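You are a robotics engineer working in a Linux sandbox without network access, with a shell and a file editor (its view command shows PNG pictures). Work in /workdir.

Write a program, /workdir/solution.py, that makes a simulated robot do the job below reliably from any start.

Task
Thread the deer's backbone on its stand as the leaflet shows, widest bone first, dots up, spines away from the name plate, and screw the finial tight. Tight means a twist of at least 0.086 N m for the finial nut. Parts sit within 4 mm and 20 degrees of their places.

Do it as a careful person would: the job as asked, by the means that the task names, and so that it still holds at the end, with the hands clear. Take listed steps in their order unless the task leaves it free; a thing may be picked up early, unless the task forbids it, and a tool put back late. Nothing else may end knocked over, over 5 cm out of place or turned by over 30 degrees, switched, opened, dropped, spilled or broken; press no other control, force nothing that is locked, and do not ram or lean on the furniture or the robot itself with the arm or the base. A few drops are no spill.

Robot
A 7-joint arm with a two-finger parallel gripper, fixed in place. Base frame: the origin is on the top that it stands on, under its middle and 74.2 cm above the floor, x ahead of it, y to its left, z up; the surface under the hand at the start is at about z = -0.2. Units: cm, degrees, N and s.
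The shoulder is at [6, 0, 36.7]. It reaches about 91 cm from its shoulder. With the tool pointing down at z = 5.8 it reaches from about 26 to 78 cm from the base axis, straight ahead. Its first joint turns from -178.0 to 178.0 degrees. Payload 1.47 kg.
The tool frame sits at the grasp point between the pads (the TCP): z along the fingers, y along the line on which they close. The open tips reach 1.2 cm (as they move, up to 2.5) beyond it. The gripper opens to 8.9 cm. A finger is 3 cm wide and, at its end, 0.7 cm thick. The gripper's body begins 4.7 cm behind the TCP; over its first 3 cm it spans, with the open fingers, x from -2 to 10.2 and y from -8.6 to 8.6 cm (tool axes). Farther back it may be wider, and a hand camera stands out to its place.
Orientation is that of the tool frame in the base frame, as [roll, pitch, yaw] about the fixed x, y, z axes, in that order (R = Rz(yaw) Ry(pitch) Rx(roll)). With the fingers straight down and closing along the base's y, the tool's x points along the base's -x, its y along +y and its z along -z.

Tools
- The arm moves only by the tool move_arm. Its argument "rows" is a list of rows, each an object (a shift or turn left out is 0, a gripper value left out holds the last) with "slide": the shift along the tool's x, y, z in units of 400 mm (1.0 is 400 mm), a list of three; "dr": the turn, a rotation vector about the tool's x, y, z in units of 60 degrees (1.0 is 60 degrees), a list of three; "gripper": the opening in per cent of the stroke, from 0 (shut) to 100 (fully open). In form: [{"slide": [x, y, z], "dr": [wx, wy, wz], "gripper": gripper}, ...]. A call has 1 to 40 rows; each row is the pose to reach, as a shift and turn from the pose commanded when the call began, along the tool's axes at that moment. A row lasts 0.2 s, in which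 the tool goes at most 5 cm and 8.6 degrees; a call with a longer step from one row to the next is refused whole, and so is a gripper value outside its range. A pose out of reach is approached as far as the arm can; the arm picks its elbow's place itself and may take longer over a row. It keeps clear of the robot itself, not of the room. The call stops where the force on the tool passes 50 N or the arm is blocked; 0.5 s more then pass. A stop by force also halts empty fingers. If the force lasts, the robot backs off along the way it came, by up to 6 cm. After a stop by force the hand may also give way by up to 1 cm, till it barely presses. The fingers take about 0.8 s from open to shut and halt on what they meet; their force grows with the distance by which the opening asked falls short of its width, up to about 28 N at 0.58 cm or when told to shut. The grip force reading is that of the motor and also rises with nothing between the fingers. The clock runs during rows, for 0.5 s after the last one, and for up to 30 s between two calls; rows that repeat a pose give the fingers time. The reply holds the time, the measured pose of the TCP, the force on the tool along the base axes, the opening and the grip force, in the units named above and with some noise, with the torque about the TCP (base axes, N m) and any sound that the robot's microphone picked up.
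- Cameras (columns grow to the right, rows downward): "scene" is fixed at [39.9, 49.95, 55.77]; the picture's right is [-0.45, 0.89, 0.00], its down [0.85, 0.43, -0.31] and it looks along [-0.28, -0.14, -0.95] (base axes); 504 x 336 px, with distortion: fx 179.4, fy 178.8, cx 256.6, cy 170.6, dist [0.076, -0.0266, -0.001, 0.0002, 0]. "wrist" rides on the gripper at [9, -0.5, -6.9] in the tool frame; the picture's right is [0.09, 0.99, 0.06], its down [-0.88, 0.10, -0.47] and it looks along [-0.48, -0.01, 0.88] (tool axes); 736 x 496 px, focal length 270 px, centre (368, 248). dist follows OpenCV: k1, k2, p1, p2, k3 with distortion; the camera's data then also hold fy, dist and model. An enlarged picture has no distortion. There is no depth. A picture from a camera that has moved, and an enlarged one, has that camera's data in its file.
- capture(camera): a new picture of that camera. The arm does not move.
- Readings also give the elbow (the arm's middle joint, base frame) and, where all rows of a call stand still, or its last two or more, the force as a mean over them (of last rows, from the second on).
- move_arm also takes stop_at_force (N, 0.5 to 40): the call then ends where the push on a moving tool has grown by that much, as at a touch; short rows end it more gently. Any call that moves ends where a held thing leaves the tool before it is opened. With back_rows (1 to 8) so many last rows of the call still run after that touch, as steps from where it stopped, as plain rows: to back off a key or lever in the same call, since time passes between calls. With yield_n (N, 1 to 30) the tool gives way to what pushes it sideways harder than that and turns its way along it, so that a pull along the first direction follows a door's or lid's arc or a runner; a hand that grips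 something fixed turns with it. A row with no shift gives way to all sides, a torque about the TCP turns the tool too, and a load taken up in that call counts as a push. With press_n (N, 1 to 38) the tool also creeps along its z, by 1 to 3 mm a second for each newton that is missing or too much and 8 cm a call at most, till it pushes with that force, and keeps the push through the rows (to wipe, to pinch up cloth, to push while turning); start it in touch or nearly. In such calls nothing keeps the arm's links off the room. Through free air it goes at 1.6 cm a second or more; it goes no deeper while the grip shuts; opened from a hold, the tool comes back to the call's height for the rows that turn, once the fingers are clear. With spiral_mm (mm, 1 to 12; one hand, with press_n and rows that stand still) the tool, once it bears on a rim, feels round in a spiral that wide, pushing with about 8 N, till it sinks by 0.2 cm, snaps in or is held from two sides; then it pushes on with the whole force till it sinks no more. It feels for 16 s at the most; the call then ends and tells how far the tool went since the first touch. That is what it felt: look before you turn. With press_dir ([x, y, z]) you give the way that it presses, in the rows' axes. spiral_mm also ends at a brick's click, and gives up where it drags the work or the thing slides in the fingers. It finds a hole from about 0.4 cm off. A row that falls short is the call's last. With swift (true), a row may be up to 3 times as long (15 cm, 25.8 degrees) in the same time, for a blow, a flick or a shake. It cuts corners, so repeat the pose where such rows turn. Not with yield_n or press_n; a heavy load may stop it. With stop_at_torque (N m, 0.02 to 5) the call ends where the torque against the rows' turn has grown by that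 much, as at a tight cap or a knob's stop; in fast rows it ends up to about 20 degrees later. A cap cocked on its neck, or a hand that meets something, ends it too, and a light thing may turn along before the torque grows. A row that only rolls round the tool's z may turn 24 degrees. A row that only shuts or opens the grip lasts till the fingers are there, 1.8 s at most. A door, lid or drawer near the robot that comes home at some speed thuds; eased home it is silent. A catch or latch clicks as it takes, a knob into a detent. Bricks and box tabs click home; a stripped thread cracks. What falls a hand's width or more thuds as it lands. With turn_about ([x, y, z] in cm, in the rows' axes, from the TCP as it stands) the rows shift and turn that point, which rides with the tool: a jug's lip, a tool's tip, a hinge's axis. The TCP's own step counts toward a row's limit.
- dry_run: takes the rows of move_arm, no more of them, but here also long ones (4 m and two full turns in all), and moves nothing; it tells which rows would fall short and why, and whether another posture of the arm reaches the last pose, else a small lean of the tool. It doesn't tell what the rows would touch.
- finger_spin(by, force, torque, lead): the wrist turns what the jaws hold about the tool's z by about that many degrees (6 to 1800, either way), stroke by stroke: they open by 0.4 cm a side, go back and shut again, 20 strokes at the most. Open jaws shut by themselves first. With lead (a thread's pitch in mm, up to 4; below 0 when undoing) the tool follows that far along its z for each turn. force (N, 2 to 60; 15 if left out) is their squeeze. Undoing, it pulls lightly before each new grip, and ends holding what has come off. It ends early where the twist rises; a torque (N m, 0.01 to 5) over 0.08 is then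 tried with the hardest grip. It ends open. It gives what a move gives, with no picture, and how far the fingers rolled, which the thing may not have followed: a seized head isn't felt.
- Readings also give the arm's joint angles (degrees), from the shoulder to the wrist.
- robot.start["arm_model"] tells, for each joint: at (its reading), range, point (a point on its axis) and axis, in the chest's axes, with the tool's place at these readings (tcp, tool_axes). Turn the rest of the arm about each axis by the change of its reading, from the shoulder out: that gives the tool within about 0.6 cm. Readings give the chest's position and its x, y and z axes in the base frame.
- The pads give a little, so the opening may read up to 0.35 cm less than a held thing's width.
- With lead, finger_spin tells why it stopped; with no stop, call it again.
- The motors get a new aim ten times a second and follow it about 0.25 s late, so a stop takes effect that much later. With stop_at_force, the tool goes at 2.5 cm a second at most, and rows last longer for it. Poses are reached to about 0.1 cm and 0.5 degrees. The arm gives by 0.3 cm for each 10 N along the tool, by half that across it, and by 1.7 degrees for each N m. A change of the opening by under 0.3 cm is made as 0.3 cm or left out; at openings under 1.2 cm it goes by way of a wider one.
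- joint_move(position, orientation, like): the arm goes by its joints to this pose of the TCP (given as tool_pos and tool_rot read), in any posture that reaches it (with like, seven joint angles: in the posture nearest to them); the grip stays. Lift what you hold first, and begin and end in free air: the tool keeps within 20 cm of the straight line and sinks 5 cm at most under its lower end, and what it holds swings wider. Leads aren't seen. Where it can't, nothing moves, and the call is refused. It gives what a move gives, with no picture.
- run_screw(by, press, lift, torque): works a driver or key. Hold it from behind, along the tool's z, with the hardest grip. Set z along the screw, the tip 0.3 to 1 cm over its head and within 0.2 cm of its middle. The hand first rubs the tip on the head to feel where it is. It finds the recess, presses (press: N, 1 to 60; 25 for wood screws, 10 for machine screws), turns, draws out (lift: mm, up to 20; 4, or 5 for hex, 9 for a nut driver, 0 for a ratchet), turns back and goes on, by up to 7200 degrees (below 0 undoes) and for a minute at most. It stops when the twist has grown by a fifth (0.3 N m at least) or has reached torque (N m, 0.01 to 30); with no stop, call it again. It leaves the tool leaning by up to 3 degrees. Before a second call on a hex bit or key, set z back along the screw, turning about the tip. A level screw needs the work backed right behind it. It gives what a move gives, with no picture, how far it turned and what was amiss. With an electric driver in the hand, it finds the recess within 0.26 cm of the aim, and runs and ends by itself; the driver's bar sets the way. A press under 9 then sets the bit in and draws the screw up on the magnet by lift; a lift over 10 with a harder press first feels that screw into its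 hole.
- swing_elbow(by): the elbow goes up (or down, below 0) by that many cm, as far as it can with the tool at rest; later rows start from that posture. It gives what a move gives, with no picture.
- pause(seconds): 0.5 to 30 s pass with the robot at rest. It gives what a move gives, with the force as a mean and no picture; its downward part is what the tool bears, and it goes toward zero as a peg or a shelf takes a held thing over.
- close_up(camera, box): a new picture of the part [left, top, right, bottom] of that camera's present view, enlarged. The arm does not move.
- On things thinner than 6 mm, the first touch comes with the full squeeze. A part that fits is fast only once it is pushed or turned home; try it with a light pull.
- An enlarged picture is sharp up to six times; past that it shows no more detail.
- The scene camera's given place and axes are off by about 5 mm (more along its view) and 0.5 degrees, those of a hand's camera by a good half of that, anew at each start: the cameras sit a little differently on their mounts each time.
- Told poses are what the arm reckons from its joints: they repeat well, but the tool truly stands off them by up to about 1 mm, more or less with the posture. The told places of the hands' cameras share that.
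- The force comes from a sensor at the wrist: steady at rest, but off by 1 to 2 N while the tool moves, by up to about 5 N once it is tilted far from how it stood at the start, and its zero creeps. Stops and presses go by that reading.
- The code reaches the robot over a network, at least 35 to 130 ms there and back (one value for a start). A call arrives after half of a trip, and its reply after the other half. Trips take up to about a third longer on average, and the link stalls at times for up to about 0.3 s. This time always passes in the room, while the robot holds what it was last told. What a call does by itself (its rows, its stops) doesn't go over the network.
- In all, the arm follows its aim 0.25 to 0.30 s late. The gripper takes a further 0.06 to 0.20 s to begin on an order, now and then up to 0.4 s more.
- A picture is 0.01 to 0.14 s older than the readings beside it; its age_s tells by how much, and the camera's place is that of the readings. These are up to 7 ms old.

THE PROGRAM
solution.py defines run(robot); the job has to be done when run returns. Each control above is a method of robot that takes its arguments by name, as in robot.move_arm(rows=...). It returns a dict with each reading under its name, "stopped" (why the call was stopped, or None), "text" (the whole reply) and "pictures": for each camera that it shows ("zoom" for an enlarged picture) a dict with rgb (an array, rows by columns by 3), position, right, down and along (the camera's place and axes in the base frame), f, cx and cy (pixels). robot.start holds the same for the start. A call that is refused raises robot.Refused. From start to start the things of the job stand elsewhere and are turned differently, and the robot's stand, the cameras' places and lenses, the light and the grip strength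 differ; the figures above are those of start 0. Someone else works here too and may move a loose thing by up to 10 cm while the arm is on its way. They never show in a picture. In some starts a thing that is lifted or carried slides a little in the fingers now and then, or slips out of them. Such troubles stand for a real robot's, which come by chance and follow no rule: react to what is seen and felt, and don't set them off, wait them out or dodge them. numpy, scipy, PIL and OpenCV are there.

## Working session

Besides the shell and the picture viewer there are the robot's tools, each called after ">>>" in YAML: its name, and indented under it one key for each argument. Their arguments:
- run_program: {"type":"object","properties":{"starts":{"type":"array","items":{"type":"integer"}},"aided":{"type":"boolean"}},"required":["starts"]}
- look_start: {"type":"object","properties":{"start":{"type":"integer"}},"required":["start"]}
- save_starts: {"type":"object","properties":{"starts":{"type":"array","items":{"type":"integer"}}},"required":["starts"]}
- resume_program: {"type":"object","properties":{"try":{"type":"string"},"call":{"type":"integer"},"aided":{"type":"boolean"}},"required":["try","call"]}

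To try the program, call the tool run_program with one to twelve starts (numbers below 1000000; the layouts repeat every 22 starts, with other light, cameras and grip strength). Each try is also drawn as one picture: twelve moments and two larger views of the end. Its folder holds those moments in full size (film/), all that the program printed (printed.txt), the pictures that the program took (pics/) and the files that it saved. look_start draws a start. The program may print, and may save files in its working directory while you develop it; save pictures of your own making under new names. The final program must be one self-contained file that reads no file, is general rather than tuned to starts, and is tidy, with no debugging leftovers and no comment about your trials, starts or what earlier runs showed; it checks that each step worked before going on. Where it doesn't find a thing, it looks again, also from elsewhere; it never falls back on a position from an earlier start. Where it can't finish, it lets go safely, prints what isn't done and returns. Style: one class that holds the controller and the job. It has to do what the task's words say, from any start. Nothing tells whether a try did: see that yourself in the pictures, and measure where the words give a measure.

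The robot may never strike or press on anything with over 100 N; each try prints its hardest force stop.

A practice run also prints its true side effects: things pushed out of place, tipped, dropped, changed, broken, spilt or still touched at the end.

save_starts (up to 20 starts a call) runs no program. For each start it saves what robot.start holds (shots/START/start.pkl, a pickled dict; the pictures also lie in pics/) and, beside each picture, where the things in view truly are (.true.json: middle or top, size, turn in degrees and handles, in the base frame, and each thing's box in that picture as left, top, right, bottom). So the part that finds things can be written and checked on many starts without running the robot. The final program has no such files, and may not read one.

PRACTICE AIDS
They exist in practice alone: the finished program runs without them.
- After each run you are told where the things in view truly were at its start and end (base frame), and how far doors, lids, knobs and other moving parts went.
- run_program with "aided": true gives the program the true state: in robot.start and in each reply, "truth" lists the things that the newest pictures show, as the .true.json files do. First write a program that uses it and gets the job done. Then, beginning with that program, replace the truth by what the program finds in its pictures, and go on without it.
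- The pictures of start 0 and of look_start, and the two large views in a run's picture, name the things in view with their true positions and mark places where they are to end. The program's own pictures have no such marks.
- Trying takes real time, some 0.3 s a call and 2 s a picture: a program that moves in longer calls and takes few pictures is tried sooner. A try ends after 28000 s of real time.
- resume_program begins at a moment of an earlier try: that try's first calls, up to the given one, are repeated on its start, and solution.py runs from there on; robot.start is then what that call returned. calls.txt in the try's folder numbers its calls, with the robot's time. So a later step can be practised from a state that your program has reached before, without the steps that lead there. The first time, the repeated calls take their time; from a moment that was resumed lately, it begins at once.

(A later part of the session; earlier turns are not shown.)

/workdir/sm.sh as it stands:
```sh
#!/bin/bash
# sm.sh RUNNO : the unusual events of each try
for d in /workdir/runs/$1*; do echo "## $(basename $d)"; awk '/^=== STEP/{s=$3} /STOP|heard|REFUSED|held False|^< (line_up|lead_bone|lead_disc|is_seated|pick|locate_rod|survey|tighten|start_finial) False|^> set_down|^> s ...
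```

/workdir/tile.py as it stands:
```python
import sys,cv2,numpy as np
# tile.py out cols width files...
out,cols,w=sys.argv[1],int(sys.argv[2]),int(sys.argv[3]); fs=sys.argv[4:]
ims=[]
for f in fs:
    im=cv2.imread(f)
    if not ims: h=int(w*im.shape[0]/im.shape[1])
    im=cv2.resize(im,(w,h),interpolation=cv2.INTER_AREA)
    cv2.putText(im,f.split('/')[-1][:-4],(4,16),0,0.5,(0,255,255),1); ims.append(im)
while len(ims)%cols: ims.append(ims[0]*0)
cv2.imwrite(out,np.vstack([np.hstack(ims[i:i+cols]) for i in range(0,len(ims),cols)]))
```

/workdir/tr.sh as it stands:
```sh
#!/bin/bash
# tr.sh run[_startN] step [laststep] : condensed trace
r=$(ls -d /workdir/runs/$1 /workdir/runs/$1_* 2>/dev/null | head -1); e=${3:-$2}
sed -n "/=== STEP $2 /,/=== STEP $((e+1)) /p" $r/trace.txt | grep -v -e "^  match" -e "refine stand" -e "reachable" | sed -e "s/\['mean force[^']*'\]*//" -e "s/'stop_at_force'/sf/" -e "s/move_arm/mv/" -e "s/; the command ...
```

>>> run_program:
  starts: [13,15,16,17,18,19,20,21,4,6]
  aided: true

```text
start 13: the program ran to its end; ended at 781 s after 568 calls; force stops 0; side effects: none; picture: runs/023_start13/film.png
truly, at the start (base frame, cm): red-dotted vertebra middle [23.9, 19.8, 0.1], turned -166.0 degrees; felt disc middle [70.6, -14.7, 1.1], turned -67.0 degrees; orange-dotted vertebra middle [59.0, -43.6, 0.1], turned -160.0 degrees; felt disc middle [72.5, -19.2, 1.1], turned -67.0 degrees; yellow-dotted vertebra middle [19.6, 1.2, 0.1], turned -14.0 degrees; felt disc middle [74.4, -23.8, 1.1], turned -67.0 degrees; green-dotted vertebra middle [35.9, -17.4, 0.1], turned 50.0 degrees; felt disc middle [76.3, -28.3, 1.1], turned -67.0 degrees; blue-dotted vertebra middle [55.5, -23.5, 0.1], turned 63.0 degrees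; felt disc middle [78.2, -32.8, 1.1], turned -67.0 degrees; purple-dotted vertebra middle [36.0, -1.8, 0.1], turned 113.0 degrees; finial nut middle [63.0, -14.1, 0.3], turned -99.0 degrees; backbone stand middle [47.3, -10.2, 7.7], turned -34.0 degrees
truly, at the end (base frame, cm): red-dotted vertebra middle [48.0, -9.1, 3.0], turned -33.0 degrees; orange-dotted vertebra middle [48.1, -9.1, 5.2], turned -34.0 degrees; yellow-dotted vertebra middle [48.0, -9.1, 7.5], turned -34.0 degrees; green-dotted vertebra middle [47.9, -9.2, 9.8], turned -34.0 degrees; blue-dotted vertebra middle [48.0, -9.2, 12.0], turned -34.0 degrees; felt disc middle [47.3, -10.2, 13.2], turned 161.0 degrees; purple-dotted vertebra middle [47.9, -9.3, 14.3], turned -34.0 degrees; finial nut middle [44.7, -28.5, 0.3], turned -97.0 degrees; backbone stand middle [47.3, -10.2, 7.7], turned -34.0 degrees; disc board middle [74.4, -23.8, 0.5], turned -67.0 degrees
{11: ['mid'], 13: ['stand']}
Stopped at the finial: SKIPPED the spinning. Not put on: the finial.
real 1288 s

start 15: the program ran to its end; ended at 669 s after 504 calls; force stops 0; side effects: none; picture: runs/023_start15/film.png
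truly, at the start (base frame, cm): red-dotted vertebra middle [45.4, 1.5, 0.0], turned 58.0 degrees; felt disc middle [56.9, -16.5, 1.0], turned -35.0 degrees; orange-dotted vertebra middle [27.9, 1.4, 0.0], turned 98.0 degrees; felt disc middle [61.1, -19.4, 1.0], turned -35.0 degrees; yellow-dotted vertebra middle [38.7, -39.2, 0.0], turned 98.0 degrees; felt disc middle [65.3, -22.4, 1.0], turned -35.0 degrees; green-dotted vertebra middle [34.7, 14.1, 0.0], turned 141.0 degrees; felt disc middle [69.5, -25.3, 1.0], turned -35.0 degrees; blue-dotted vertebra middle [60.5, -30.3, 0.0], turned -88.0 degrees; felt disc middle [73.8, -28.3, 1.0], turned -35.0 degrees; purple-dotted vertebra middle [32.8, -25.5, 0.0], turned -6.0 degrees; finial nut middle [39.1, -7.5, 0.2], turned -170.0 degrees; backbone stand middle [43.8, -16.4, 8.0], turned -46.0 degrees; disc board middle [65.3, -22.4, 0.4], turned -35.0 degrees; backbone leaflet middle [74.4, -4.8, 12.4], turned -53.0 degrees
truly, at the end (base frame, cm): red-dotted vertebra middle [44.8, -15.5, 3.0], turned -47.0 degrees; felt disc middle [43.8, -16.4, 4.1], turned -113.0 degrees; orange-dotted vertebra middle [44.8, -15.5, 5.3], turned -46.0 degrees; felt disc middle [43.8, -16.5, 6.5], turned -114.0 degrees; yellow-dotted vertebra middle [44.8, -15.6, 7.7], turned -47.0 degrees; felt disc middle [43.7, -16.5, 8.9], turned -111.0 degrees; green-dotted vertebra middle [44.7, -15.5, 10.1], turned -46.0 degrees; felt disc middle [43.7, -16.5, 11.2], turned -110.0 degrees; blue-dotted vertebra middle [44.6, -15.6, 12.4], turned -46.0 degrees; felt disc middle [43.8, -16.4, 13.6], turned -157.0 degrees; purple-dotted vertebra middle [44.5, -15.7, 14.8], turned -46.0 degrees; finial nut middle [30.4, -41.2, 0.2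], turned -121.0 degrees; backbone stand middle [43.8, -16.4, 8.0], turned -46.0 degrees
{12: ['low'], 13: ['mid']}
Stopped at the finial: SKIPPED the spinning. Not put on: the finial.
real 879 s

start 16: the program ran to its end; ended at 692 s after 505 calls; force stops 0; side effects: none; picture: runs/023_start16/film.png
truly, at the start (base frame, cm): red-dotted vertebra middle [73.0, -21.0, 0.7], turned -112.0 degrees; felt disc middle [38.7, -37.9, 1.7], turned -168.0 degrees; orange-dotted vertebra middle [27.3, -28.5, 0.7], turned 89.0 degrees; felt disc middle [33.7, -39.0, 1.7], turned -168.0 degrees; yellow-dotted vertebra middle [79.6, -8.6, 0.7], turned -156.0 degrees; felt disc middle [28.8, -40.0, 1.7], turned -168.0 degrees; green-dotted vertebra middle [40.0, -12.0, 0.7], turned -105.0 degrees; felt disc middle [23.8, -41.1, 1.7], turned -168.0 degrees; blue-dotted vertebra middle [81.7, -29.2, 0.7], turned -63.0 degrees; felt disc middle [18.9, -42.1, 1.7], turned -168.0 degrees; purple-dotted vertebra middle [63.1, -14.6, 0.7], turned 24.0 degrees; finial nut middle [50.2, -36.3, 0.9], turned 73.0 degrees; backbone stand middle [55.1, -26.3, 8.6], turned -169.0 degrees; disc board middle [28.8, -40.0, 1.1], turned -168.0 degrees; backbone leaflet middle [63.0, -54.4, 13.3], turned -179.0 degrees
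truly, at the end (base frame, cm): red-dotted vertebra middle [55.4, -27.7, 3.7], turned -169.0 degrees; orange-dotted vertebra middle [55.5, -27.6, 6.0], turned -160.0 degrees; yellow-dotted vertebra middle [55.5, -27.5, 8.3], turned -165.0 degrees; green-dotted vertebra middle [55.4, -27.4, 10.6], turned -164.0 degrees; felt disc middle [55.1, -26.2, 11.8], turned -68.0 degrees; blue-dotted vertebra middle [55.4, -27.4, 13.0], turned -165.0 degrees; felt disc middle [55.0, -26.3, 14.1], turned -103.0 degrees; purple-dotted vertebra middle [61.1, -8.0, 0.7], turned 60.0 degrees; finial nut middle [50.2, -36.3, 0.9], turned 73.0 degrees; backbone stand middle [55.1, -26.3, 8.6], turned -169.0 degrees
{12: ['stand'], 13: ['stand']}
Stopped at bone 6: it could not be picked up. Not put on: bone 6, the finial.
real 980 s

start 17: the program ran to its end; ended at 584 s after 431 calls; force stops 0; side effects: none; picture: runs/023_start17/film.png
truly, at the start (base frame, cm): red-dotted vertebra middle [43.7, 49.0, 0.7], turned 0.0 degrees; felt disc middle [46.5, 12.0, 1.6], turned -104.0 degrees; orange-dotted vertebra middle [24.1, -8.3, 0.7], turned 43.0 degrees; felt disc middle [45.3, 7.3, 1.6], turned -104.0 degrees; yellow-dotted vertebra middle [20.0, 27.5, 0.7], turned -100.0 degrees; felt disc middle [44.1, 2.5, 1.6], turned -104.0 degrees; green-dotted vertebra middle [25.9, 46.4, 0.7], turned -88.0 degrees; felt disc middle [42.9, -2.2, 1.6], turned -104.0 degrees; blue-dotted vertebra middle [35.3, 59.8, 0.7], turned -150.0 degrees; felt disc middle [41.6, -6.9, 1.6], turned -104.0 degrees; purple-dotted vertebra middle [43.9, 61.0, 0.7], turned 103.0 degrees; finial nut middle [46.1, 18.5, 0.8], turned 170.0 degrees; backbone stand middle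 [34.0, 28.9, 8.3], turned -89.0 degrees
truly, at the end (base frame, cm): red-dotted vertebra middle [35.4, 28.9, 3.5], turned -89.0 degrees; orange-dotted vertebra middle [35.4, 28.9, 5.8], turned -90.0 degrees; yellow-dotted vertebra middle [35.3, 28.9, 8.0], turned -89.0 degrees; green-dotted vertebra middle [35.3, 28.9, 10.3], turned -90.0 degrees; blue-dotted vertebra middle [35.2, 28.9, 12.5], turned -89.0 degrees; felt disc middle [40.9, 32.6, 0.1], turned -164.0 degrees; purple-dotted vertebra middle [43.9, 61.0, 0.7], turned 103.0 degrees; finial nut middle [46.1, 18.5, 0.8], turned 170.0 degrees; backbone leaflet middle [63.2, 30.6, 12.6], turned -94.0 degrees; backbone stand middle [34.0, 28.9, 8.3], turned -89.0 degrees; disc board middle [44.1, 2.5, 1.0], turned -104.0 degrees
{11: ['stand'], 13: ['stand']}
Stopped at a felt disc: it could not be picked up. Not put on: a felt disc, bone 6, the finial.
real 675 s

start 18: the program ran to its end; ended at 734 s after 560 calls; force stops 0; side effects: none; picture: runs/023_start18/film.png
truly, at the start (base frame, cm): red-dotted vertebra middle [37.5, -35.0, 0.5], turned -163.0 degrees; felt disc middle [61.3, -13.4, 1.4], turned -69.0 degrees; orange-dotted vertebra middle [39.4, 13.0, 0.5], turned 175.0 degrees; felt disc middle [63.0, -18.0, 1.4], turned -69.0 degrees; yellow-dotted vertebra middle [35.3, -17.5, 0.5], turned 35.0 degrees; felt disc middle [64.8, -22.6, 1.4], turned -69.0 degrees; green-dotted vertebra middle [52.5, -0.4, 0.5], turned -49.0 degrees; felt disc middle [66.6, -27.2, 1.4], turned -69.0 degrees; blue-dotted vertebra middle [22.7, 7.1, 0.5], turned 162.0 degrees; felt disc middle [68.4, -31.8, 1.4], turned -69.0 degrees; purple-dotted vertebra middle [25.1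, -13.9, 0.5], turned -83.0 degrees; finial nut middle [58.9, -47.7, 0.6], turned -29.0 degrees; backbone stand middle [44.7, -10.3, 8.1], turned -37.0 degrees
truly, at the end (base frame, cm): red-dotted vertebra middle [45.4, -9.1, 3.3], turned -37.0 degrees; orange-dotted vertebra middle [45.4, -9.2, 5.6], turned -38.0 degrees; yellow-dotted vertebra middle [45.3, -9.2, 7.9], turned -37.0 degrees; felt disc middle [44.5, -10.3, 9.0], turned -137.0 degrees; green-dotted vertebra middle [45.3, -9.3, 10.1], turned -37.0 degrees; felt disc middle [44.5, -10.3, 11.3], turned -105.0 degrees; blue-dotted vertebra middle [45.3, -9.3, 12.4], turned -38.0 degrees; felt disc middle [44.6, -10.3, 13.6], turned -59.0 degrees; purple-dotted vertebra middle [45.2, -9.4, 14.7], turned -37.0 degrees; finial nut middle [43.9, -29.3, 0.6], turned 122.0 degrees; backbone stand middle [44.5, -10.3, 8.1], turned -37.0 degrees; disc board middle [64.8, -22.6, 0.8], turned -69.0 degrees
{11: ['mid'], 13: ['stand']}
Stopped at the finial: SKIPPED the spinning. Not put on: the finial.
real 918 s

start 19: the program ran to its end; ended at 569 s after 441 calls; force stops 0; side effects: none; picture: runs/023_start19/film.png
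truly, at the start (base frame, cm): red-dotted vertebra middle [36.4, -14.9, 0.1], turned -173.0 degrees; felt disc middle [66.2, -11.6, 1.1], turned -48.0 degrees; orange-dotted vertebra middle [19.8, 11.9, 0.1], turned 133.0 degrees; felt disc middle [69.5, -15.3, 1.1], turned -48.0 degrees; yellow-dotted vertebra middle [55.6, -19.2, 0.1], turned -14.0 degrees; felt disc middle [72.7, -18.9, 1.1], turned -48.0 degrees; green-dotted vertebra middle [25.3, 26.1, 0.1], turned 3.0 degrees; felt disc middle [76.0, -22.6, 1.1], turned -48.0 degrees; blue-dotted vertebra middle [39.0, 8.3, 0.1], turned -161.0 degrees; felt disc middle [79.3, -26.3, 1.1], turned -48.0 degrees; purple-dotted vertebra middle [32.0, -7.7, 0.1], turned 12.0 degrees; finial nut middle [56.0, -0.5, 0.2], turned 5.0 degrees; backbone leaflet middle [59.3, 19.3, 11.9], turned -39.0 degrees; backbone stand middle [45.1, -3.2, 7.7], turned -41.0 degrees; disc board middle [72.7, -18.9, 0.4], turned -48.0 degrees
truly, at the end (base frame, cm): red-dotted vertebra middle [46.0, -2.2, 2.9], turned -41.0 degrees; felt disc middle [45.1, -3.2, 4.1], turned -107.0 degrees; orange-dotted vertebra middle [12.1, 18.3, 0.1], turned 119.0 degrees; felt disc middle [69.5, -15.3, 1.1], turned -48.0 degrees; yellow-dotted vertebra middle [55.6, -19.2, 0.1], turned -14.0 degrees; felt disc middle [72.7, -18.9, 1.1], turned -48.0 degrees; green-dotted vertebra middle [25.3, 26.1, 0.1], turned 3.0 degrees; felt disc middle [76.0, -22.6, 1.1], turned -48.0 degrees; blue-dotted vertebra middle [39.0, 8.3, 0.1], turned -161.0 degrees; felt disc middle [79.3, -26.3, 1.1], turned -48.0 degrees; purple-dotted vertebra middle [32.0, -7.7, 0.1], turned 12.0 degrees; finial nut middle [56.0, -0.5, 0.2], turned 5.0 degrees
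{12: ['stand'], 13: ['low']}
Stopped at bone 2: it could not be picked up. Not put on: bone 2, a felt disc, bone 3, a felt disc, bone 4, a felt disc, bone 5, a felt disc, bone 6, the finial.
real 809 s

start 20: the program ran to its end; ended at 705 s after 504 calls; force stops 0; side effects: none; picture: runs/023_start20/film.png
truly, at the start (base frame, cm): red-dotted vertebra middle [70.6, 34.8, 0.5], turned 45.0 degrees; felt disc middle [35.4, -7.0, 1.5], turned -141.0 degrees; orange-dotted vertebra middle [31.8, 0.3, 0.5], turned -86.0 degrees; felt disc middle [31.4, -10.3, 1.5], turned -141.0 degrees; yellow-dotted vertebra middle [55.9, 29.3, 0.5], turned -138.0 degrees; felt disc middle [27.4, -13.6, 1.5], turned -141.0 degrees; green-dotted vertebra middle [26.6, 12.6, 0.5], turned 23.0 degrees; felt disc middle [23.4, -16.8, 1.5], turned -141.0 degrees; blue-dotted vertebra middle [39.4, 33.9, 0.5], turned -138.0 degrees; felt disc middle [19.4, -20.1, 1.5], turned -141.0 degrees; purple-dotted vertebra middle [44.8, -0.3, 0.5], turned -75.0 degrees; finial nut middle [26.1, -22.6, 0.7], turned 165.0 degrees; backbone stand middle [40.6, 11.3, 8.5], turned -83.0 degrees; backbone leaflet middle [66.8, -3.9, 13.6], turned -146.0 degrees
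truly, at the end (base frame, cm): red-dotted vertebra middle [41.5, 11.4, 3.5], turned -79.0 degrees; orange-dotted vertebra middle [41.5, 11.3, 5.9], turned -79.0 degrees; yellow-dotted vertebra middle [41.4, 11.3, 8.3], turned -80.0 degrees; green-dotted vertebra middle [41.4, 11.3, 10.7], turned -79.0 degrees; blue-dotted vertebra middle [41.3, 11.3, 13.1], turned -80.0 degrees; felt disc middle [40.1, 11.1, 14.3], turned -27.0 degrees; purple-dotted vertebra middle [41.2, 11.3, 15.5], turned -82.0 degrees; finial nut middle [57.7, 17.7, 0.7], turned 47.0 degrees; backbone leaflet middle [66.8, -3.9, 13.6], turned -146.0 degrees; backbone stand middle [40.1, 11.1, 8.5], turned -79.0 degrees
{12: ['mid'], 13: ['low']}
Stopped at the finial: SKIPPED the spinning. Not put on: the finial.
real 953 s

start 21: the program ran to its end; ended at 659 s after 492 calls; force stops 0; side effects: none; picture: runs/023_start21/film.png
truly, at the start (base frame, cm): red-dotted vertebra middle [61.3, -31.9, 0.5], turned 53.0 degrees; felt disc middle [62.7, -11.8, 1.5], turned -47.0 degrees; orange-dotted vertebra middle [27.6, 12.4, 0.5], turned -174.0 degrees; felt disc middle [66.2, -15.5, 1.5], turned -47.0 degrees; yellow-dotted vertebra middle [21.4, 21.2, 0.5], turned -119.0 degrees; felt disc middle [69.6, -19.2, 1.5], turned -47.0 degrees; green-dotted vertebra middle [33.2, 7.9, 0.5], turned 77.0 degrees; felt disc middle [73.1, -22.9, 1.5], turned -47.0 degrees; blue-dotted vertebra middle [30.3, -15.8, 0.5], turned 39.0 degrees; felt disc middle [76.6, -26.6, 1.5], turned -47.0 degrees; purple-dotted vertebra middle [24.4, -10.9, 0.5], turned -89.0 degrees; finial nut middle [52.1, -17.2, 0.7], turned 102.0 degrees; backbone stand middle [41.0, -6.3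, 8.4], turned -76.0 degrees; disc board middle [69.6, -19.2, 0.9], turned -47.0 degrees
truly, at the end (base frame, cm): red-dotted vertebra middle [42.3, -6.0, 3.4], turned -75.0 degrees; orange-dotted vertebra middle [42.2, -6.0, 5.8], turned -77.0 degrees; yellow-dotted vertebra middle [42.2, -6.0, 8.1], turned -77.0 degrees; felt disc middle [40.9, -6.3, 9.3], turned -122.0 degrees; green-dotted vertebra middle [42.1, -6.0, 10.4], turned -77.0 degrees; blue-dotted vertebra middle [42.1, -6.0, 12.8], turned -76.0 degrees; purple-dotted vertebra middle [42.0, -6.0, 15.1], turned -76.0 degrees; finial nut middle [44.5, -28.4, 0.7], turned -102.0 degrees; backbone stand middle [40.9, -6.3, 8.4], turned -77.0 degrees; disc board middle [69.6, -19.2, 0.9], turned -47.0 degrees
{12: ['low'], 13: ['low']}
Stopped at the finial: SKIPPED the spinning. Not put on: the finial.
real 837 s

start 4: the program ran to its end; ended at 712 s after 545 calls; force stops 0; side effects: none; picture: runs/023_start4/film.png
truly, at the start (base frame, cm): red-dotted vertebra middle [42.2, 13.7, 0.6], turned 178.0 degrees; felt disc middle [60.7, 0.9, 1.6], turned -44.0 degrees; orange-dotted vertebra middle [33.4, 25.9, 0.6], turned -22.0 degrees; felt disc middle [64.3, -2.6, 1.6], turned -44.0 degrees; yellow-dotted vertebra middle [66.1, -25.7, 0.6], turned 7.0 degrees; felt disc middle [68.0, -6.1, 1.6], turned -44.0 degrees; green-dotted vertebra middle [42.3, -20.4, 0.6], turned -67.0 degrees; felt disc middle [71.7, -9.6, 1.6], turned -44.0 degrees; blue-dotted vertebra middle [16.9, 13.0, 0.6], turned 129.0 degrees; felt disc middle [75.3, -13.1, 1.6], turned -44.0 degrees; purple-dotted vertebra middle [33.9, 37.6, 0.6], turned 61.0 degrees; finial nut middle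 [32.7, -5.1, 0.8], turned -91.0 degrees; backbone stand middle [47.7, -4.5, 8.5], turned -75.0 degrees; disc board middle [68.0, -6.1, 1.0], turned -44.0 degrees
truly, at the end (base frame, cm): red-dotted vertebra middle [49.1, -4.1, 3.5], turned -75.0 degrees; orange-dotted vertebra middle [49.0, -4.1, 5.9], turned -75.0 degrees; yellow-dotted vertebra middle [49.0, -4.2, 8.2], turned -75.0 degrees; green-dotted vertebra middle [49.0, -4.2, 10.6], turned -75.0 degrees; blue-dotted vertebra middle [48.9, -4.2, 12.9], turned -75.0 degrees; felt disc middle [47.7, -4.4, 14.1], turned 127.0 degrees; purple-dotted vertebra middle [48.8, -4.2, 15.2], turned -75.0 degrees; finial nut middle [48.0, -23.3, 0.8], turned -115.0 degrees; backbone stand middle [47.7, -4.5, 8.5], turned -75.0 degrees; disc board middle [68.0, -6.1, 1.0], turned -44.0 degrees
{11: ['low'], 13: ['stand']}
Stopped at the finial: SKIPPED the spinning. Not put on: the finial.
real 955 s

start 6: the program ran to its end; ended at 620 s after 441 calls; force stops 0; side effects: none; picture: runs/023_start6/film.png
truly, at the start (base frame, cm): red-dotted vertebra middle [20.7, 65.9, 0.8], turned -76.0 degrees; felt disc middle [40.4, 30.7, 1.7], turned -91.0 degrees; orange-dotted vertebra middle [31.9, 70.1, 0.8], turned -98.0 degrees; felt disc middle [40.3, 25.9, 1.7], turned -91.0 degrees; yellow-dotted vertebra middle [32.5, 59.6, 0.8], turned 50.0 degrees; felt disc middle [40.2, 21.1, 1.7], turned -91.0 degrees; green-dotted vertebra middle [26.6, 8.1, 0.8], turned 24.0 degrees; felt disc middle [40.2, 16.3, 1.7], turned -91.0 degrees; blue-dotted vertebra middle [26.3, 21.3, 0.8], turned -22.0 degrees; felt disc middle [40.1, 11.5, 1.7], turned -91.0 degrees; purple-dotted vertebra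 middle [15.1, 32.0, 0.8], turned 82.0 degrees; finial nut middle [19.1, 11.3, 0.9], turned 71.0 degrees; disc board middle [40.2, 21.1, 1.1], turned -91.0 degrees; backbone stand middle [28.8, 44.6, 8.2], turned -77.0 degrees; backbone leaflet middle [55.3, 41.0, 13.3], turned -90.0 degrees
truly, at the end (base frame, cm): red-dotted vertebra middle [30.1, 44.9, 3.5], turned -76.0 degrees; orange-dotted vertebra middle [30.1, 44.9, 5.8], turned -77.0 degrees; yellow-dotted vertebra middle [30.0, 44.9, 8.0], turned -77.0 degrees; green-dotted vertebra middle [30.0, 44.9, 10.2], turned -76.0 degrees; blue-dotted vertebra middle [29.9, 44.9, 12.4], turned -77.0 degrees; felt disc middle [28.8, 44.6, 13.5], turned -54.0 degrees; purple-dotted vertebra middle [10.2, 37.9, 0.8], turned 44.0 degrees; finial nut middle [19.1, 11.3, 0.9], turned 71.0 degrees; backbone stand middle [28.8, 44.6, 8.2], turned -77.0 degrees
{12: ['mid'], 13: ['stand']}
Stopped at bone 6: it could not be picked up. Not put on: bone 6, the finial.
real 700 s
```

```bash
cd /workdir && sed -i 's/\/STOP|heard/\/DROP|STOP|heard/' sm.sh && N=16 ./sm.sh 023 | cut -c1-170
```

```text
## 023_start13
: > survey [ 47.36 -10.58]
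6: > set_down
7: < is_seated False
7: > shake_down disc0 [ 47.33 -10.16 8.38] yaw -33.6 tilt 0.0 [47.52 -9.92 16.4 ] yaw -123.6 tilt 170.1
8:  #262 t357.2 move_arm 7 [33.4, -15.38, 3.42] F [0.1, 0.0, 0.3] Tz 0.0 w 0.0 21.2 STOP stopped in row 7: the held thing left the tool
8: < pick False
8:  #286 t387.2 move_arm 22 {'stop_at_force': 3} [49.79, -6.6, 17.75] F [-0.3, 0.2, -0.1] Tz -0.01 w 0.35 25.6 STOP stopped in row 17: force
11: !!! DROP mid disc [ 69.66 -24.75 12.44] yaw 111.5 tilt 15.8
11: held False ([-1.003, 0.003, 2.432], 'axis', array([38.33, 1.82]))
11: < line_up False
11: held False ([-1.003, 0.003, 2.432], 'axis', array([38.33, 1.82]))
11: > set_down
11:  #378 t509.5 move_arm 22 {'stop_at_force': 3} [40.96, -33.24, 2.17] F [0.2, -0.3, 0.5] Tz -0.02 w 2.53 0.0 STOP stopped in row 22: force
11: < pick False
11: > survey [ 40.5 -33.48]
13: !!! DROP stand nut [46.37 -3.45 20.82] yaw 26.3 tilt 0.2
## 023_start15
: > survey [ 43.84 -16.47]
4: > set_down
8: < pick False
8: > survey [32.65 11.57]
12: !!! DROP low bone [ 32.65 -26.55 4.07] yaw -6.2 tilt 0.3
12: held False ([4.514, -0.006, 2.804], 'axis', array([-0. , -0.2]))
12: < line_up False
12: held False ([4.514, -0.006, 2.804], 'axis', array([-0. , -0.2]))
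12: > set_down
12: > survey [ 50.56 -16.18]
13: > set_down
13: !!! DROP mid nut [48.36 11.34 12.18] yaw 40.0 tilt 0.0
13:  #459 t601.6 move_arm 2 [48.4, 11.35, 14.99] F [0.8, 0.3, 0.2] Tz 0.01 w 3.36 0.0 , 'heard: thud']
13: held False ([-0.061, 0.012, 2.824], 'axis', array([0.1, 0. ]))
13: < line_up False
13: < start_finial False
## 023_start16
: > survey [ 55.66 -26.25]
2: > set_down
2:  #94 t92.2 move_arm 22 {'stop_at_force': 3} [56.04, -30.63, 18.89] F [0.3, -0.3, -0.1] Tz 0.0 w 0.39 25.9 STOP stopped in row 21: force
2: < lead_bone False
2:  #109 t110.0 move_arm 22 {'stop_at_force': 3} [56.13, -30.65, 19.03] F [-0.1, -0.5, 0.7] Tz -0.01 w 0.39 25.7 STOP stopped in row 18: force
4:  #168 t190.8 move_arm 22 {'stop_at_force': 3} [56.0, -30.61, 18.95] F [0.1, -0.7, 0.2] Tz 0.0 w 0.39 25.5 STOP stopped in row 20: force
4:  #169 t194.3 move_arm 18 {'stop_at_force': 6} [56.04, -30.66, 18.74] F [0.0, 0.0, -0.4] Tz 0.0 w 0.39 25.3 STOP stopped in row 15: force
6: > set_down
8:  REFUSED joint_move it found no way there; nothing moved
10: > set_down
10:  #371 t491.7 move_arm 22 {'stop_at_force': 3} [56.04, -30.66, 18.86] F [-0.5, 0.2, -0.2] Tz 0.0 w 0.39 25.2 STOP stopped in row 21: force
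10: < lead_bone False
10:  #386 t509.9 move_arm 22 {'stop_at_force': 3} [56.15, -30.64, 18.96] F [-0.2, 0.2, 0.5] Tz -0.01 w 0.39 25.3 STOP stopped in row 20: force
12: !!! DROP stand bone [ 59.65 -25.85 22.19] yaw -168.6 tilt 0.3
12:  #438 t581.8 move_arm 2 [60.54, -30.27, 24.95] F [0.6, 0.4, 0.1] Tz -0.02 w 1.29 0.0 , 'heard: thud']
12: held False ([4.51, -0.019, 2.774], 'axis', array([ 0. , -0.1]))
## 023_start17
: > survey [34.42 28.46]
4: < pick False
4: > survey [22.27 -6.42]
4: > set_down
4:  #149 t189.3 move_arm 22 {'stop_at_force': 3} [38.47, 28.91, 18.39] F [-0.2, 0.3, -0.1] Tz 0.01 w 0.36 24.9 STOP stopped in row 18: force
6:  #196 t253.2 move_arm 7 [23.12, 26.93, 4.06] F [-0.1, 0.3, -0.2] Tz 0.0 w 0.0 22.5 STOP stopped in row 7: the held thing left the tool
6: < pick False
11: !!! DROP stand disc [39.06 33.33 22.21] yaw 158.0 tilt 0.4
11: held False ([0.008, -0.006, 2.099], 'axis', array([ 0.19, -0.19]))
11: < line_up False
11: held False ([0.008, -0.006, 2.099], 'axis', array([ 0.19, -0.19]))
11: > set_down
11: < pick False
11: > survey [11.23 47.75]
## 023_start18
: > survey [ 44.78 -10.47]
      2 8: < pick False
8: > survey [52.04 0.06]
10: > set_down
10:  #321 t418.4 move_arm 21 {'stop_at_force': 3} [43.03, -35.3, 2.93] F [0.2, -0.3, 0.5] Tz -0.01 w 0.36 25.2 STOP stopped in row 21: force
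11: !!! DROP mid disc [ 62.07 -24.08 12.83] yaw 112.0 tilt 0.9
11: held False ([0.027, 0.037, 2.188], 'axis', array([-0.81, 0.11]))
11: < line_up False
11: held False ([0.027, 0.037, 2.188], 'axis', array([-0.81, 0.11]))
11: > set_down
11: < pick False
11: > survey [ 41.72 -31.93]
11: < pick False
11: > survey [ 60.88 -24.21]
      6 11: < pick False
11: > survey [ 60.73 -24.35]
## 023_start19
: > survey [45.17 -3.42]
      2 4: < pick False
4: > survey [20.72 12.77]
4: > survey [13.47 17.49]
4: > survey [14.37 21.94]
4: > survey [14.61 18.24]
4: > survey [15.97 20.79]
4: > survey [13.94 17.63]
4: > survey [13.44 22.13]
## 023_start20
: > survey [40.66 11.6 ]
2:  #65 t61.5 move_arm 5 [70.24, 34.73, 7.42] F [-0.5, -0.1, -0.6] Tz -0.01 w 3.75 1.9 STOP stopped in row 5: the held thing left the tool
2: < pick False
2: > set_down
4:  REFUSED joint_move it found no way there; nothing moved
12: > set_down
12: !!! DROP mid bone [51.93 13.8 12.23] yaw -62.0 tilt 0.2
12:  #399 t552.8 move_arm 2 [55.99, 15.94, 14.99] F [0.1, -0.1, -0.4] Tz 0.0 w 1.27 0.1 , 'heard: thud']
12: held False ([4.532, 0.0, 2.795], 'axis', array([0.1, 0.2]))
12: < line_up False
12: held False ([4.532, 0.0, 2.795], 'axis', array([0.1, 0.2]))
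12: > set_down
12: > survey [45.99 7.46]
13: !!! DROP low nut [ 26.01 -22.62 4.61] yaw 0.0 tilt 0.0
13: held False ([0.021, -0.054, 2.838], 'axis', array([-0.1, -0.1]))
13: < line_up False
## 023_start21
: > survey [41.02 -5.72]
12: !!! DROP low bone [ 23.25 -10.89 4.69] yaw -89.0 tilt 0.1
12: held False ([4.474, 0.031, 2.822], 'axis', array([0.2, 0.1]))
12: < line_up False
12: held False ([4.474, 0.031, 2.822], 'axis', array([0.2, 0.1]))
12: > set_down
12: > survey [46.97 -9.49]
13: !!! DROP low nut [ 52.22 -17.23 4.75] yaw -0.1 tilt 0.3
13: held False ([-0.026, -0.001, 2.846], 'axis', array([-0.1, -0. ]))
13: < line_up False
13: < start_finial False
13: held False ([-0.026, -0.001, 2.846], 'axis', array([-0.1, -0. ]))
13: > set_down
13: > survey [47.1 -9.35]
13:  #485 t644.5 move_arm 27 {'stop_at_force': 3} [41.05, -6.37, 19.47] F [1.4, -0.2, -1.2] Tz -0.02 w 2.32 27.7 STOP stopped in row 20: force
13:  #486 t645.7 move_arm 6 {'stop_at_force': 8} [41.24, -6.31, 20.07] F [-0.7, 1.8, 9.4] Tz -0.03 w 2.32 28.3 STOP stopped in row 1: force
## 023_start4
: > survey [47.96 -4.76]
      2 2: < pick False
2: > survey [42.03 10.66]
10: > set_down
11: !!! DROP low disc [ 75.27 -13.01 6.37] yaw 136.0 tilt 0.1
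11: held False ([-0.055, 0.03, 2.179], 'axis', array([-0.41, -0.29]))
11: < line_up False
11: held False ([-0.055, 0.03, 2.179], 'axis', array([-0.41, -0.29]))
11: > set_down
11: < pick False
11: > survey [ 43.73 -37.79]
11:  #435 t577.7 move_arm 18 {'stop_at_force': 6} [47.77, -4.44, 17.73] F [-0.2, 0.4, 0.3] Tz -0.02 w 2.6 0.2 STOP stopped in row 18: the held thing left the tool
12:  #464 t610.6 move_arm 22 {'stop_at_force': 3} [52.04, -3.32, 19.93] F [-0.2, 0.4, 0.0] Tz -0.01 w 0.41 23.1 STOP stopped in row 5: force
12: < lead_bone False
13: !!! DROP stand nut [53.82 -7.48 21.88] yaw -14.5 tilt 0.0
13:  #502 t653.9 move_arm 2 [53.81, -7.46, 24.73] F [0.0, 0.3, 0.3] Tz -0.02 w 3.28 0.0 , 'heard: thud']
## 023_start6
: > survey [29.23 44.78]
2:  #47 t49.7 move_arm 4 [23.58, 66.58, 7.65] F [-0.3, 0.0, 0.0] Tz 0.0 w 0.0 22.9 STOP stopped in row 4: the held thing left the tool
2: < pick False
4: > set_down
8: > set_down
12: !!! DROP mid bone [22.72 35.78 12.28] yaw 81.4 tilt 0.0
12:  #374 t502.6 move_arm 2 [18.5, 36.53, 15.09] F [0.2, -0.2, -0.3] Tz 0.0 w 1.29 0.1 , 'heard: thud']
12: held False ([4.279, -0.011, 2.799], 'axis', array([-0., -0.]))
12: < line_up False
12: held False ([4.279, -0.011, 2.799], 'axis', array([-0., -0.]))
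12: > set_down
12: > survey [34.75 41.36]
```

```bash
cd /workdir && W=190 ./tr.sh 023_start19 4 | grep -v "refine.* q0.[0-4]" | head -70
```

```text
=== STEP 4 after call 116
> add bone 1
> fetch bone 1
> pick bone1 [20.71 12.83 -0.78] yaw 133.2 [24]
   #117 t138.5 mv 2  [51.81, -2.41, 23.87] F [0.0, 0.2, 0.2] Tz 0.0 w 4.04 0.1  
   #118 t141.3 joint_move   [20.72, 12.85, 8.39] F [0.3, 0.2, 0.3] Tz -0.01 w 4.04 0.0 q [ 94   9 -49 161  10  40 171]  
> review bone1 [20.71 12.83 -0.78] yaw 133.2
   #119 t142.4 pause  {'seconds': 0.5} [20.77, 12.89, 8.4] F [0.2, 0.2, 0.2] Tz 0.0 w 4.04 0.1  
  refine bone pic[59] q0.92 [20.78 12.81 -0.8 ] yaw 133.2 d [ 0.07 -0.02 -0.01]
< inspect bone1 [20.77 12.81 -0.78] yaw 133.2 (0.9s)
< review bone1 [20.77 12.81 -0.78] yaw 133.2 (1.7s)
> lift bone1 [20.77 12.81 -0.78] yaw 133.2 
   #121 t143.8 mv 2  [20.83, 12.85, 5.89] F [0.4, 0.0, 0.3] Tz -0.02 w 4.04 0.1  
   #122 t146.0 mv 8 {sf: 5} [20.8, 12.89, 3.35] F [0.2, 0.1, 0.4] Tz -0.01 w 4.04 0.2  
   #123 t147.7 mv 2  [20.79, 12.88, 3.35] F [0.1, 0.1, 0.4] Tz 0.0 w 0.0 21.3  
   #124 t149.2 mv 2  [20.79, 12.88, 3.34] F [0.3, -0.1, 0.5] Tz -0.02 w 3.87 0.1  
   #125 t150.6 mv 4  [20.79, 12.79, 8.35] F [0.3, 0.4, 0.2] Tz 0.0 w 3.87 0.1  
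< lift False (6.0s)
< pick False (10.9s)
> pick bone1 [20.77 12.81 -0.78] yaw 133.2 [25]
   #126 t152.1 mv 2  [20.81, 12.8, 8.34] F [0.3, 0.4, 0.1] Tz 0.0 w 3.87 0.0  
   #127 t153.8 joint_move   [20.74, 12.76, 8.26] F [0.1, 0.1, 0.2] Tz 0.0 w 3.87 0.1 q [134  10 -86 168  22  32 163]  
> review bone1 [20.77 12.81 -0.78] yaw 133.2
   #128 t154.8 pause  {'seconds': 0.5} [20.72, 12.77, 8.26] F [0.0, 0.1, 0.2] Tz 0.0 w 3.87 0.1  
< inspect None (1.5s)
< review None (2.1s)
< pick False (4.5s)
   #130 t157.2 mv 2  [20.72, 12.77, 8.25] F [0.2, 0.2, 0.2] Tz 0.0 w 8.88 0.0  
   #131 t158.7 mv 4  [20.67, 12.77, 14.03] F [0.2, 0.0, 0.1] Tz -0.01 w 8.88 0.1  
> survey  [20.72 12.77]
   #132 t162.2 joint_move   [17.97, 18.36, 14.42] F [0.0, -0.1, 0.1] Tz -0.02 w 8.88 0.0 q [ 88   0 -54 155  29  60  29]  
   #133 t165.4 joint_move   [34.53, 16.49, 35.01] F [0.1, -0.1, -0.2] Tz 0.0 w 8.88 0.1 q [ 18 -32  -1 145  21  66 -91]  
spot pic 61 [('bone', [32.0, -9.0]), ('bone', [38.0, 10.0]), ('bone', [26.0, 25.0]), ('bone', [13.0, 19.0]), ('bone', [-1.0, 44.0]), ('bone', [-11.0, 34.0]), ('bone', [-6.0, 39.0]), ('bone',
  refine bone pic[62] q0.87 [13.17 18.93 -0.93] yaw 118.5 d [-0.04  0.01 -0.15]
< inspect bone1 [13.24 18.94 -0.78] yaw 118.5 (1.4s)
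< inspect None (1.5s)
< inspect None (1.9s)
< inspect None (2.0s)
< inspect None (2.1s)
< survey True (15.2s)
   #140 t174.8 joint_move   [12.03, 19.83, 27.4] F [0.2, 0.0, 0.2] Tz 0.0 w 8.88 0.0 q [ 86 -55  -2 167 -12  70 106]  
> review bone1 [13.24 18.94 -0.78] yaw 118.5
   #141 t175.9 pause  {'seconds': 0.5} [12.03, 19.84, 27.4] F [0.2, 0.0, 0.2] Tz 0.0 w 8.88 0.1  
  refine bone pic[67] q0.94 [13.21 18.98 -0.9 ] yaw 118.6 d [-0.03  0.04 -0.12]
< inspect bone1 [13.23 18.97 -0.78] yaw 118.6 (1.2s)
< review bone1 [13.23 18.97 -0.78] yaw 118.6 (2.1s)
   #143 t180.8 joint_move   [13.47, 17.48, 27.4] F [0.1, 0.0, 0.0] Tz 0.0 w 8.88 0.0 q [ 56 -70   0 174   9  73 -66]  
> review bone1 [13.23 18.97 -0.78] yaw 118.6
   #144 t181.9 pause  {'seconds': 0.5} [13.47, 17.49, 27.4] F [0.1, 0.1, 0.1] Tz 0.0 w 8.88 0.0  
< inspect None (1.4s)
< review None (2.1s)
   #146 t183.6 mv 2  [13.47, 17.49, 27.4] F [0.0, 0.1, 0.1] Tz 0.0 w 8.88 0.0  
   #147 t184.6 mv 2  [13.47, 17.49, 27.4] F [0.0, 0.1, 0.2] Tz 0.0 w 8.88 0.1  
> survey  [13.47 17.49]
   #148 t186.5 joint_move   [22.5, 28.58, 35.03] F [0.2, 0.3, -0.1] Tz 0.01 w 8.88 0.0 q [ 47 -32   0 144  22  66 -91]  
spot pic 69 [('bone', [49.0, 36.0]), ('bone', [38.0, 9.0]), ('bone', [25.0, 25.0]), ('bone', [41.0, 26.0]), ('bone', [-13.0, 32.0]), ('bone', [-9.0, 37.0]), ('bone', [-17.0, 28.0]), ('bone',
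< inspect None (2.1s)
< inspect None (1.9s)
< inspect None (2.0s)
< inspect None (1.9s)
   #154 t194.7 joint_move   [39.01, 0.02, 35.02] F [0.0, 0.1, 0.2] Tz -0.01 w 8.88 0.0 q [ 14 -32  -1 144 -22  66  92]  
spot pic 74 [('bone', [38.0, 10.0]), ('bone', [32.0, -8.0]), ('bone', [55.0, -20.0]), ('bone', [40.0, 24.0]), ('bone', [69.0, 1.0]), ('bone', [49.0, 16.0]), ('bone', [11.0, -1.0]), ('bone', 
< inspect None (2.1s)
< inspect None (1.8s)
< inspect None (2.0s)
< inspect None (2.1s)
< inspect None (2.2s)
   #161 t204.0 joint_move   [14.48, 31.91, 34.99] F [0.4, -0.1, 0.2] Tz 0.0 w 8.88 0.0 q [ 62 -32   0 145  22  66 -92]  
spot pic 80 [('bone', [38.0, 9.0]), ('bone', [25.0, 25.0]), ('bone', [-16.0, 30.0]), ('bone', [39.0, 24.0]), ('bone', [-11.0, 35.0]), ('bone', [-25.0, 20.0]), ('bone', [-20.0, 26.0]), ('bone
< inspect None (2.5s)
```

```bash
cd /workdir && W=150 ./tr.sh 023_start16 2 | sed -n '/> line_up/,$p' | grep -v -e "^[<>] check" -e "locate_rod" | head -50; grep adjust runs/023_start16/trace.txt; ls runs/023_start19 | head -20; python3 tile.py v/a.jpg 2 700 runs/023_start19/o059_bone.jpg runs/023_start19/o060_bone.jpg runs/023_start19/o062_bone.jpg runs/023_start19/o067_bone.jpg
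```

```text
> line_up
   #83 t79.1 joint_move   [58.36, -3.64, 14.0] F [0.6, -0.3, -0.7] Tz -0.01 w 0.39 25.4 q [ -20   27   17  115  -12   39 -166]  
   #84 t81.4 joint_move   [60.76, -30.17, 24.82] F [0.1, -0.1, -0.6] Tz -0.01 w 0.39 25.2 q [ -30   34    1   83    0   63 -130]  
< inspect stand0 [ 55.22 -26.24  -0.11] yaw 11.6 (2.0s)
   #87 t83.9 mv 5  [51.83, -32.11, 24.78] F [0.2, 0.1, -0.3] Tz -0.01 w 0.39 25.5  
  refine tip pic[49, 50] q0.67 [ 55.13 -26.29   0.05] yaw -168.4 d [0.01 0.05 0.16]
  refine tip pic[49, 50] q0.67 [ 55.13 -26.29   0.05] yaw -168.4 d [-0. -0.  0.]
  refine bone pic[51] q0.91 [ 50.92 -27.74  22.06] yaw -168.3 tilt 0.7 d [-0.06 -0.   -0.01]
held True ([4.435, -0.057, 2.783], 'axis', array([-0.32, -0.35]))
   #90 t85.3 mv 3  [56.12, -30.57, 23.2] F [-0.1, 0.0, -0.3] Tz -0.01 w 0.39 25.6  
   #91 t86.3 mv 2  [56.04, -30.62, 20.77] F [0.1, 0.3, -0.1] Tz -0.01 w 0.39 25.7  
  refine bone pic[52] q0.93 [ 55.14 -26.31  18.  ] yaw -168.3 tilt 0.2 d [-0. -0.  0.]
held True ([4.434, -0.058, 2.782], 'axis', array([-0.25, -0.3 ]))
   #93 t87.4 mv 2  [56.06, -30.64, 20.57] F [0.2, -0.2, -0.4] Tz -0.02 w 0.39 25.5  
< line_up True (15.7s)
> lead_bone 3.0
   #94 t92.2 mv 22 {sf: 3} [56.04, -30.63, 18.89] F [0.3, -0.3, -0.1] Tz 0.0 w 0.39 25.9 STOP stopped in row 21: the force on the tool changed by as m
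   #95 t96.3 mv 18 {sf: 6} [56.06, -30.62, 18.62] F [-1.5, -2.4, 0.7] Tz 0.07 w 0.39 25.6  
   #96 t97.9 mv 5 {sf: 4} [56.05, -30.63, 18.4] F [-1.7, -2.1, 1.4] Tz 0.07 w 0.39 25.2  
< lead_bone False (11.4s)
   #97 t99.5 mv 5  [56.14, -30.6, 22.91] F [0.4, -0.1, -0.7] Tz -0.01 w 0.39 25.4  
> fetch bone 0
  refine bone pic[53] q0.98 [ 55.22 -26.27  20.11] yaw -168.1 d [-0.01 -0.01 -0.  ]
held True ([4.428, -0.067, 2.786], 'axis', array([-0.15, -0.1 ]))
< fetch None (1.2s)
> line_up
   #99 t100.6 joint_move   [60.54, -30.27, 24.91] F [0.2, 0.3, -0.2] Tz -0.01 w 0.39 26.0 q [ -29   34    0   83    0   63 -131]  
< inspect stand0 [ 55.25 -26.26  -0.11] yaw 11.6 (1.0s)
   #102 t102.4 mv 5  [51.86, -32.09, 25.0] F [0.3, -0.4, -0.3] Tz -0.01 w 0.39 26.0  
  refine tip pic[55, 56] q0.64 [ 55.14 -26.3   -0.01] yaw -168.4 d [ 0.01 -0.   -0.06]
  refine tip pic[55, 56] q0.67 [ 55.14 -26.29   0.02] yaw -168.4 d [-0.  0.  0.]
  refine bone pic[57] q0.91 [ 50.93 -27.72  22.24] yaw -168.0 tilt 0.7 d [0.   0.01 0.  ]
held True ([4.435, -0.064, 2.782], 'axis', array([-0.34, -0.14]))
   #105 t103.8 mv 3  [56.1, -30.59, 23.17] F [0.0, -0.7, -0.4] Tz -0.01 w 0.39 25.5  
   #106 t104.8 mv 2  [56.07, -30.6, 20.79] F [0.4, -0.7, -0.4] Tz -0.01 w 0.39 25.6  
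  refine bone pic[58] q0.97 [ 55.19 -26.28  17.97] yaw -168.3 d [ 0. -0.  0.]
held True ([4.433, -0.061, 2.78], 'axis', array([-0.23, -0.21]))
   #108 t105.8 mv 2  [56.1, -30.62, 20.57] F [0.6, -0.3, -0.2] Tz -0.01 w 0.39 25.2  
< line_up True (11.3s)
> lead_bone 3.0
   #109 t110.0 mv 22 {sf: 3} [56.13, -30.65, 19.03] F [-0.1, -0.5, 0.7] Tz -0.01 w 0.39 25.7 STOP stopped in row 18: the force on the tool changed by 
   #110 t114.2 mv 18 {sf: 6} [56.03, -30.63, 18.7] F [-0.1, 0.0, 0.2] Tz 0.02 w 0.39 26.0  
   #111 t116.0 mv 6 {sf: 4} [56.01, -30.64, 18.2] F [0.3, -0.3, -0.5] Tz -0.01 w 0.39 26.1  
< lowest_height 4.699999999999999 (0.0s)
   #112 t122.4 mv 29 {sf: 5} [56.04, -30.64, 7.34] F [0.1, -0.7, -0.6] Tz 0.02 w 0.39 25.7  
< lead_bone True (17.5s)
   #113 t123.7 mv 2  [56.06, -30.62, 7.35] F [0.4, -0.2, 0.0] Tz 0.0 w 2.21 0.0  
   #114 t126.7 mv 12  [56.0, -30.58, 22.94] F [0.5, -0.2, -0.3] Tz -0.02 w 2.21 0.0  
   #115 t127.8 joint_move   [60.54, -30.29, 24.94] F [0.3, -0.2, 0.0] Tz -0.02 w 2.21 0.0 q [ -30   34    2   83   -1   63 -130]  
   #117 t129.0 joint_move   [51.72, -32.08, 24.96] F [0.2, 0.0, 0.1] Tz 0.0 w 2.21 0.0 q [ -36   21    1  103    0   56 -137]  
adjust True 5 mount [-0.29 -0.07 -0.4 ] [ 0.25  0.55 -0.11] scale 0.9686 table -0.114
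calls.txt
film
film.png
map.png
o003_bone.jpg
o004_bone.jpg
o005_bone.jpg
o006_bone.jpg
o007_bone.jpg
o008_bone.jpg
o009_bone.jpg
o010_bone.jpg
o011_stand.jpg
o012_disc.jpg
o013_disc.jpg
o014_disc.jpg
o015_disc.jpg
o016_disc.jpg
o017_disc.jpg
o018_nut.jpg
```

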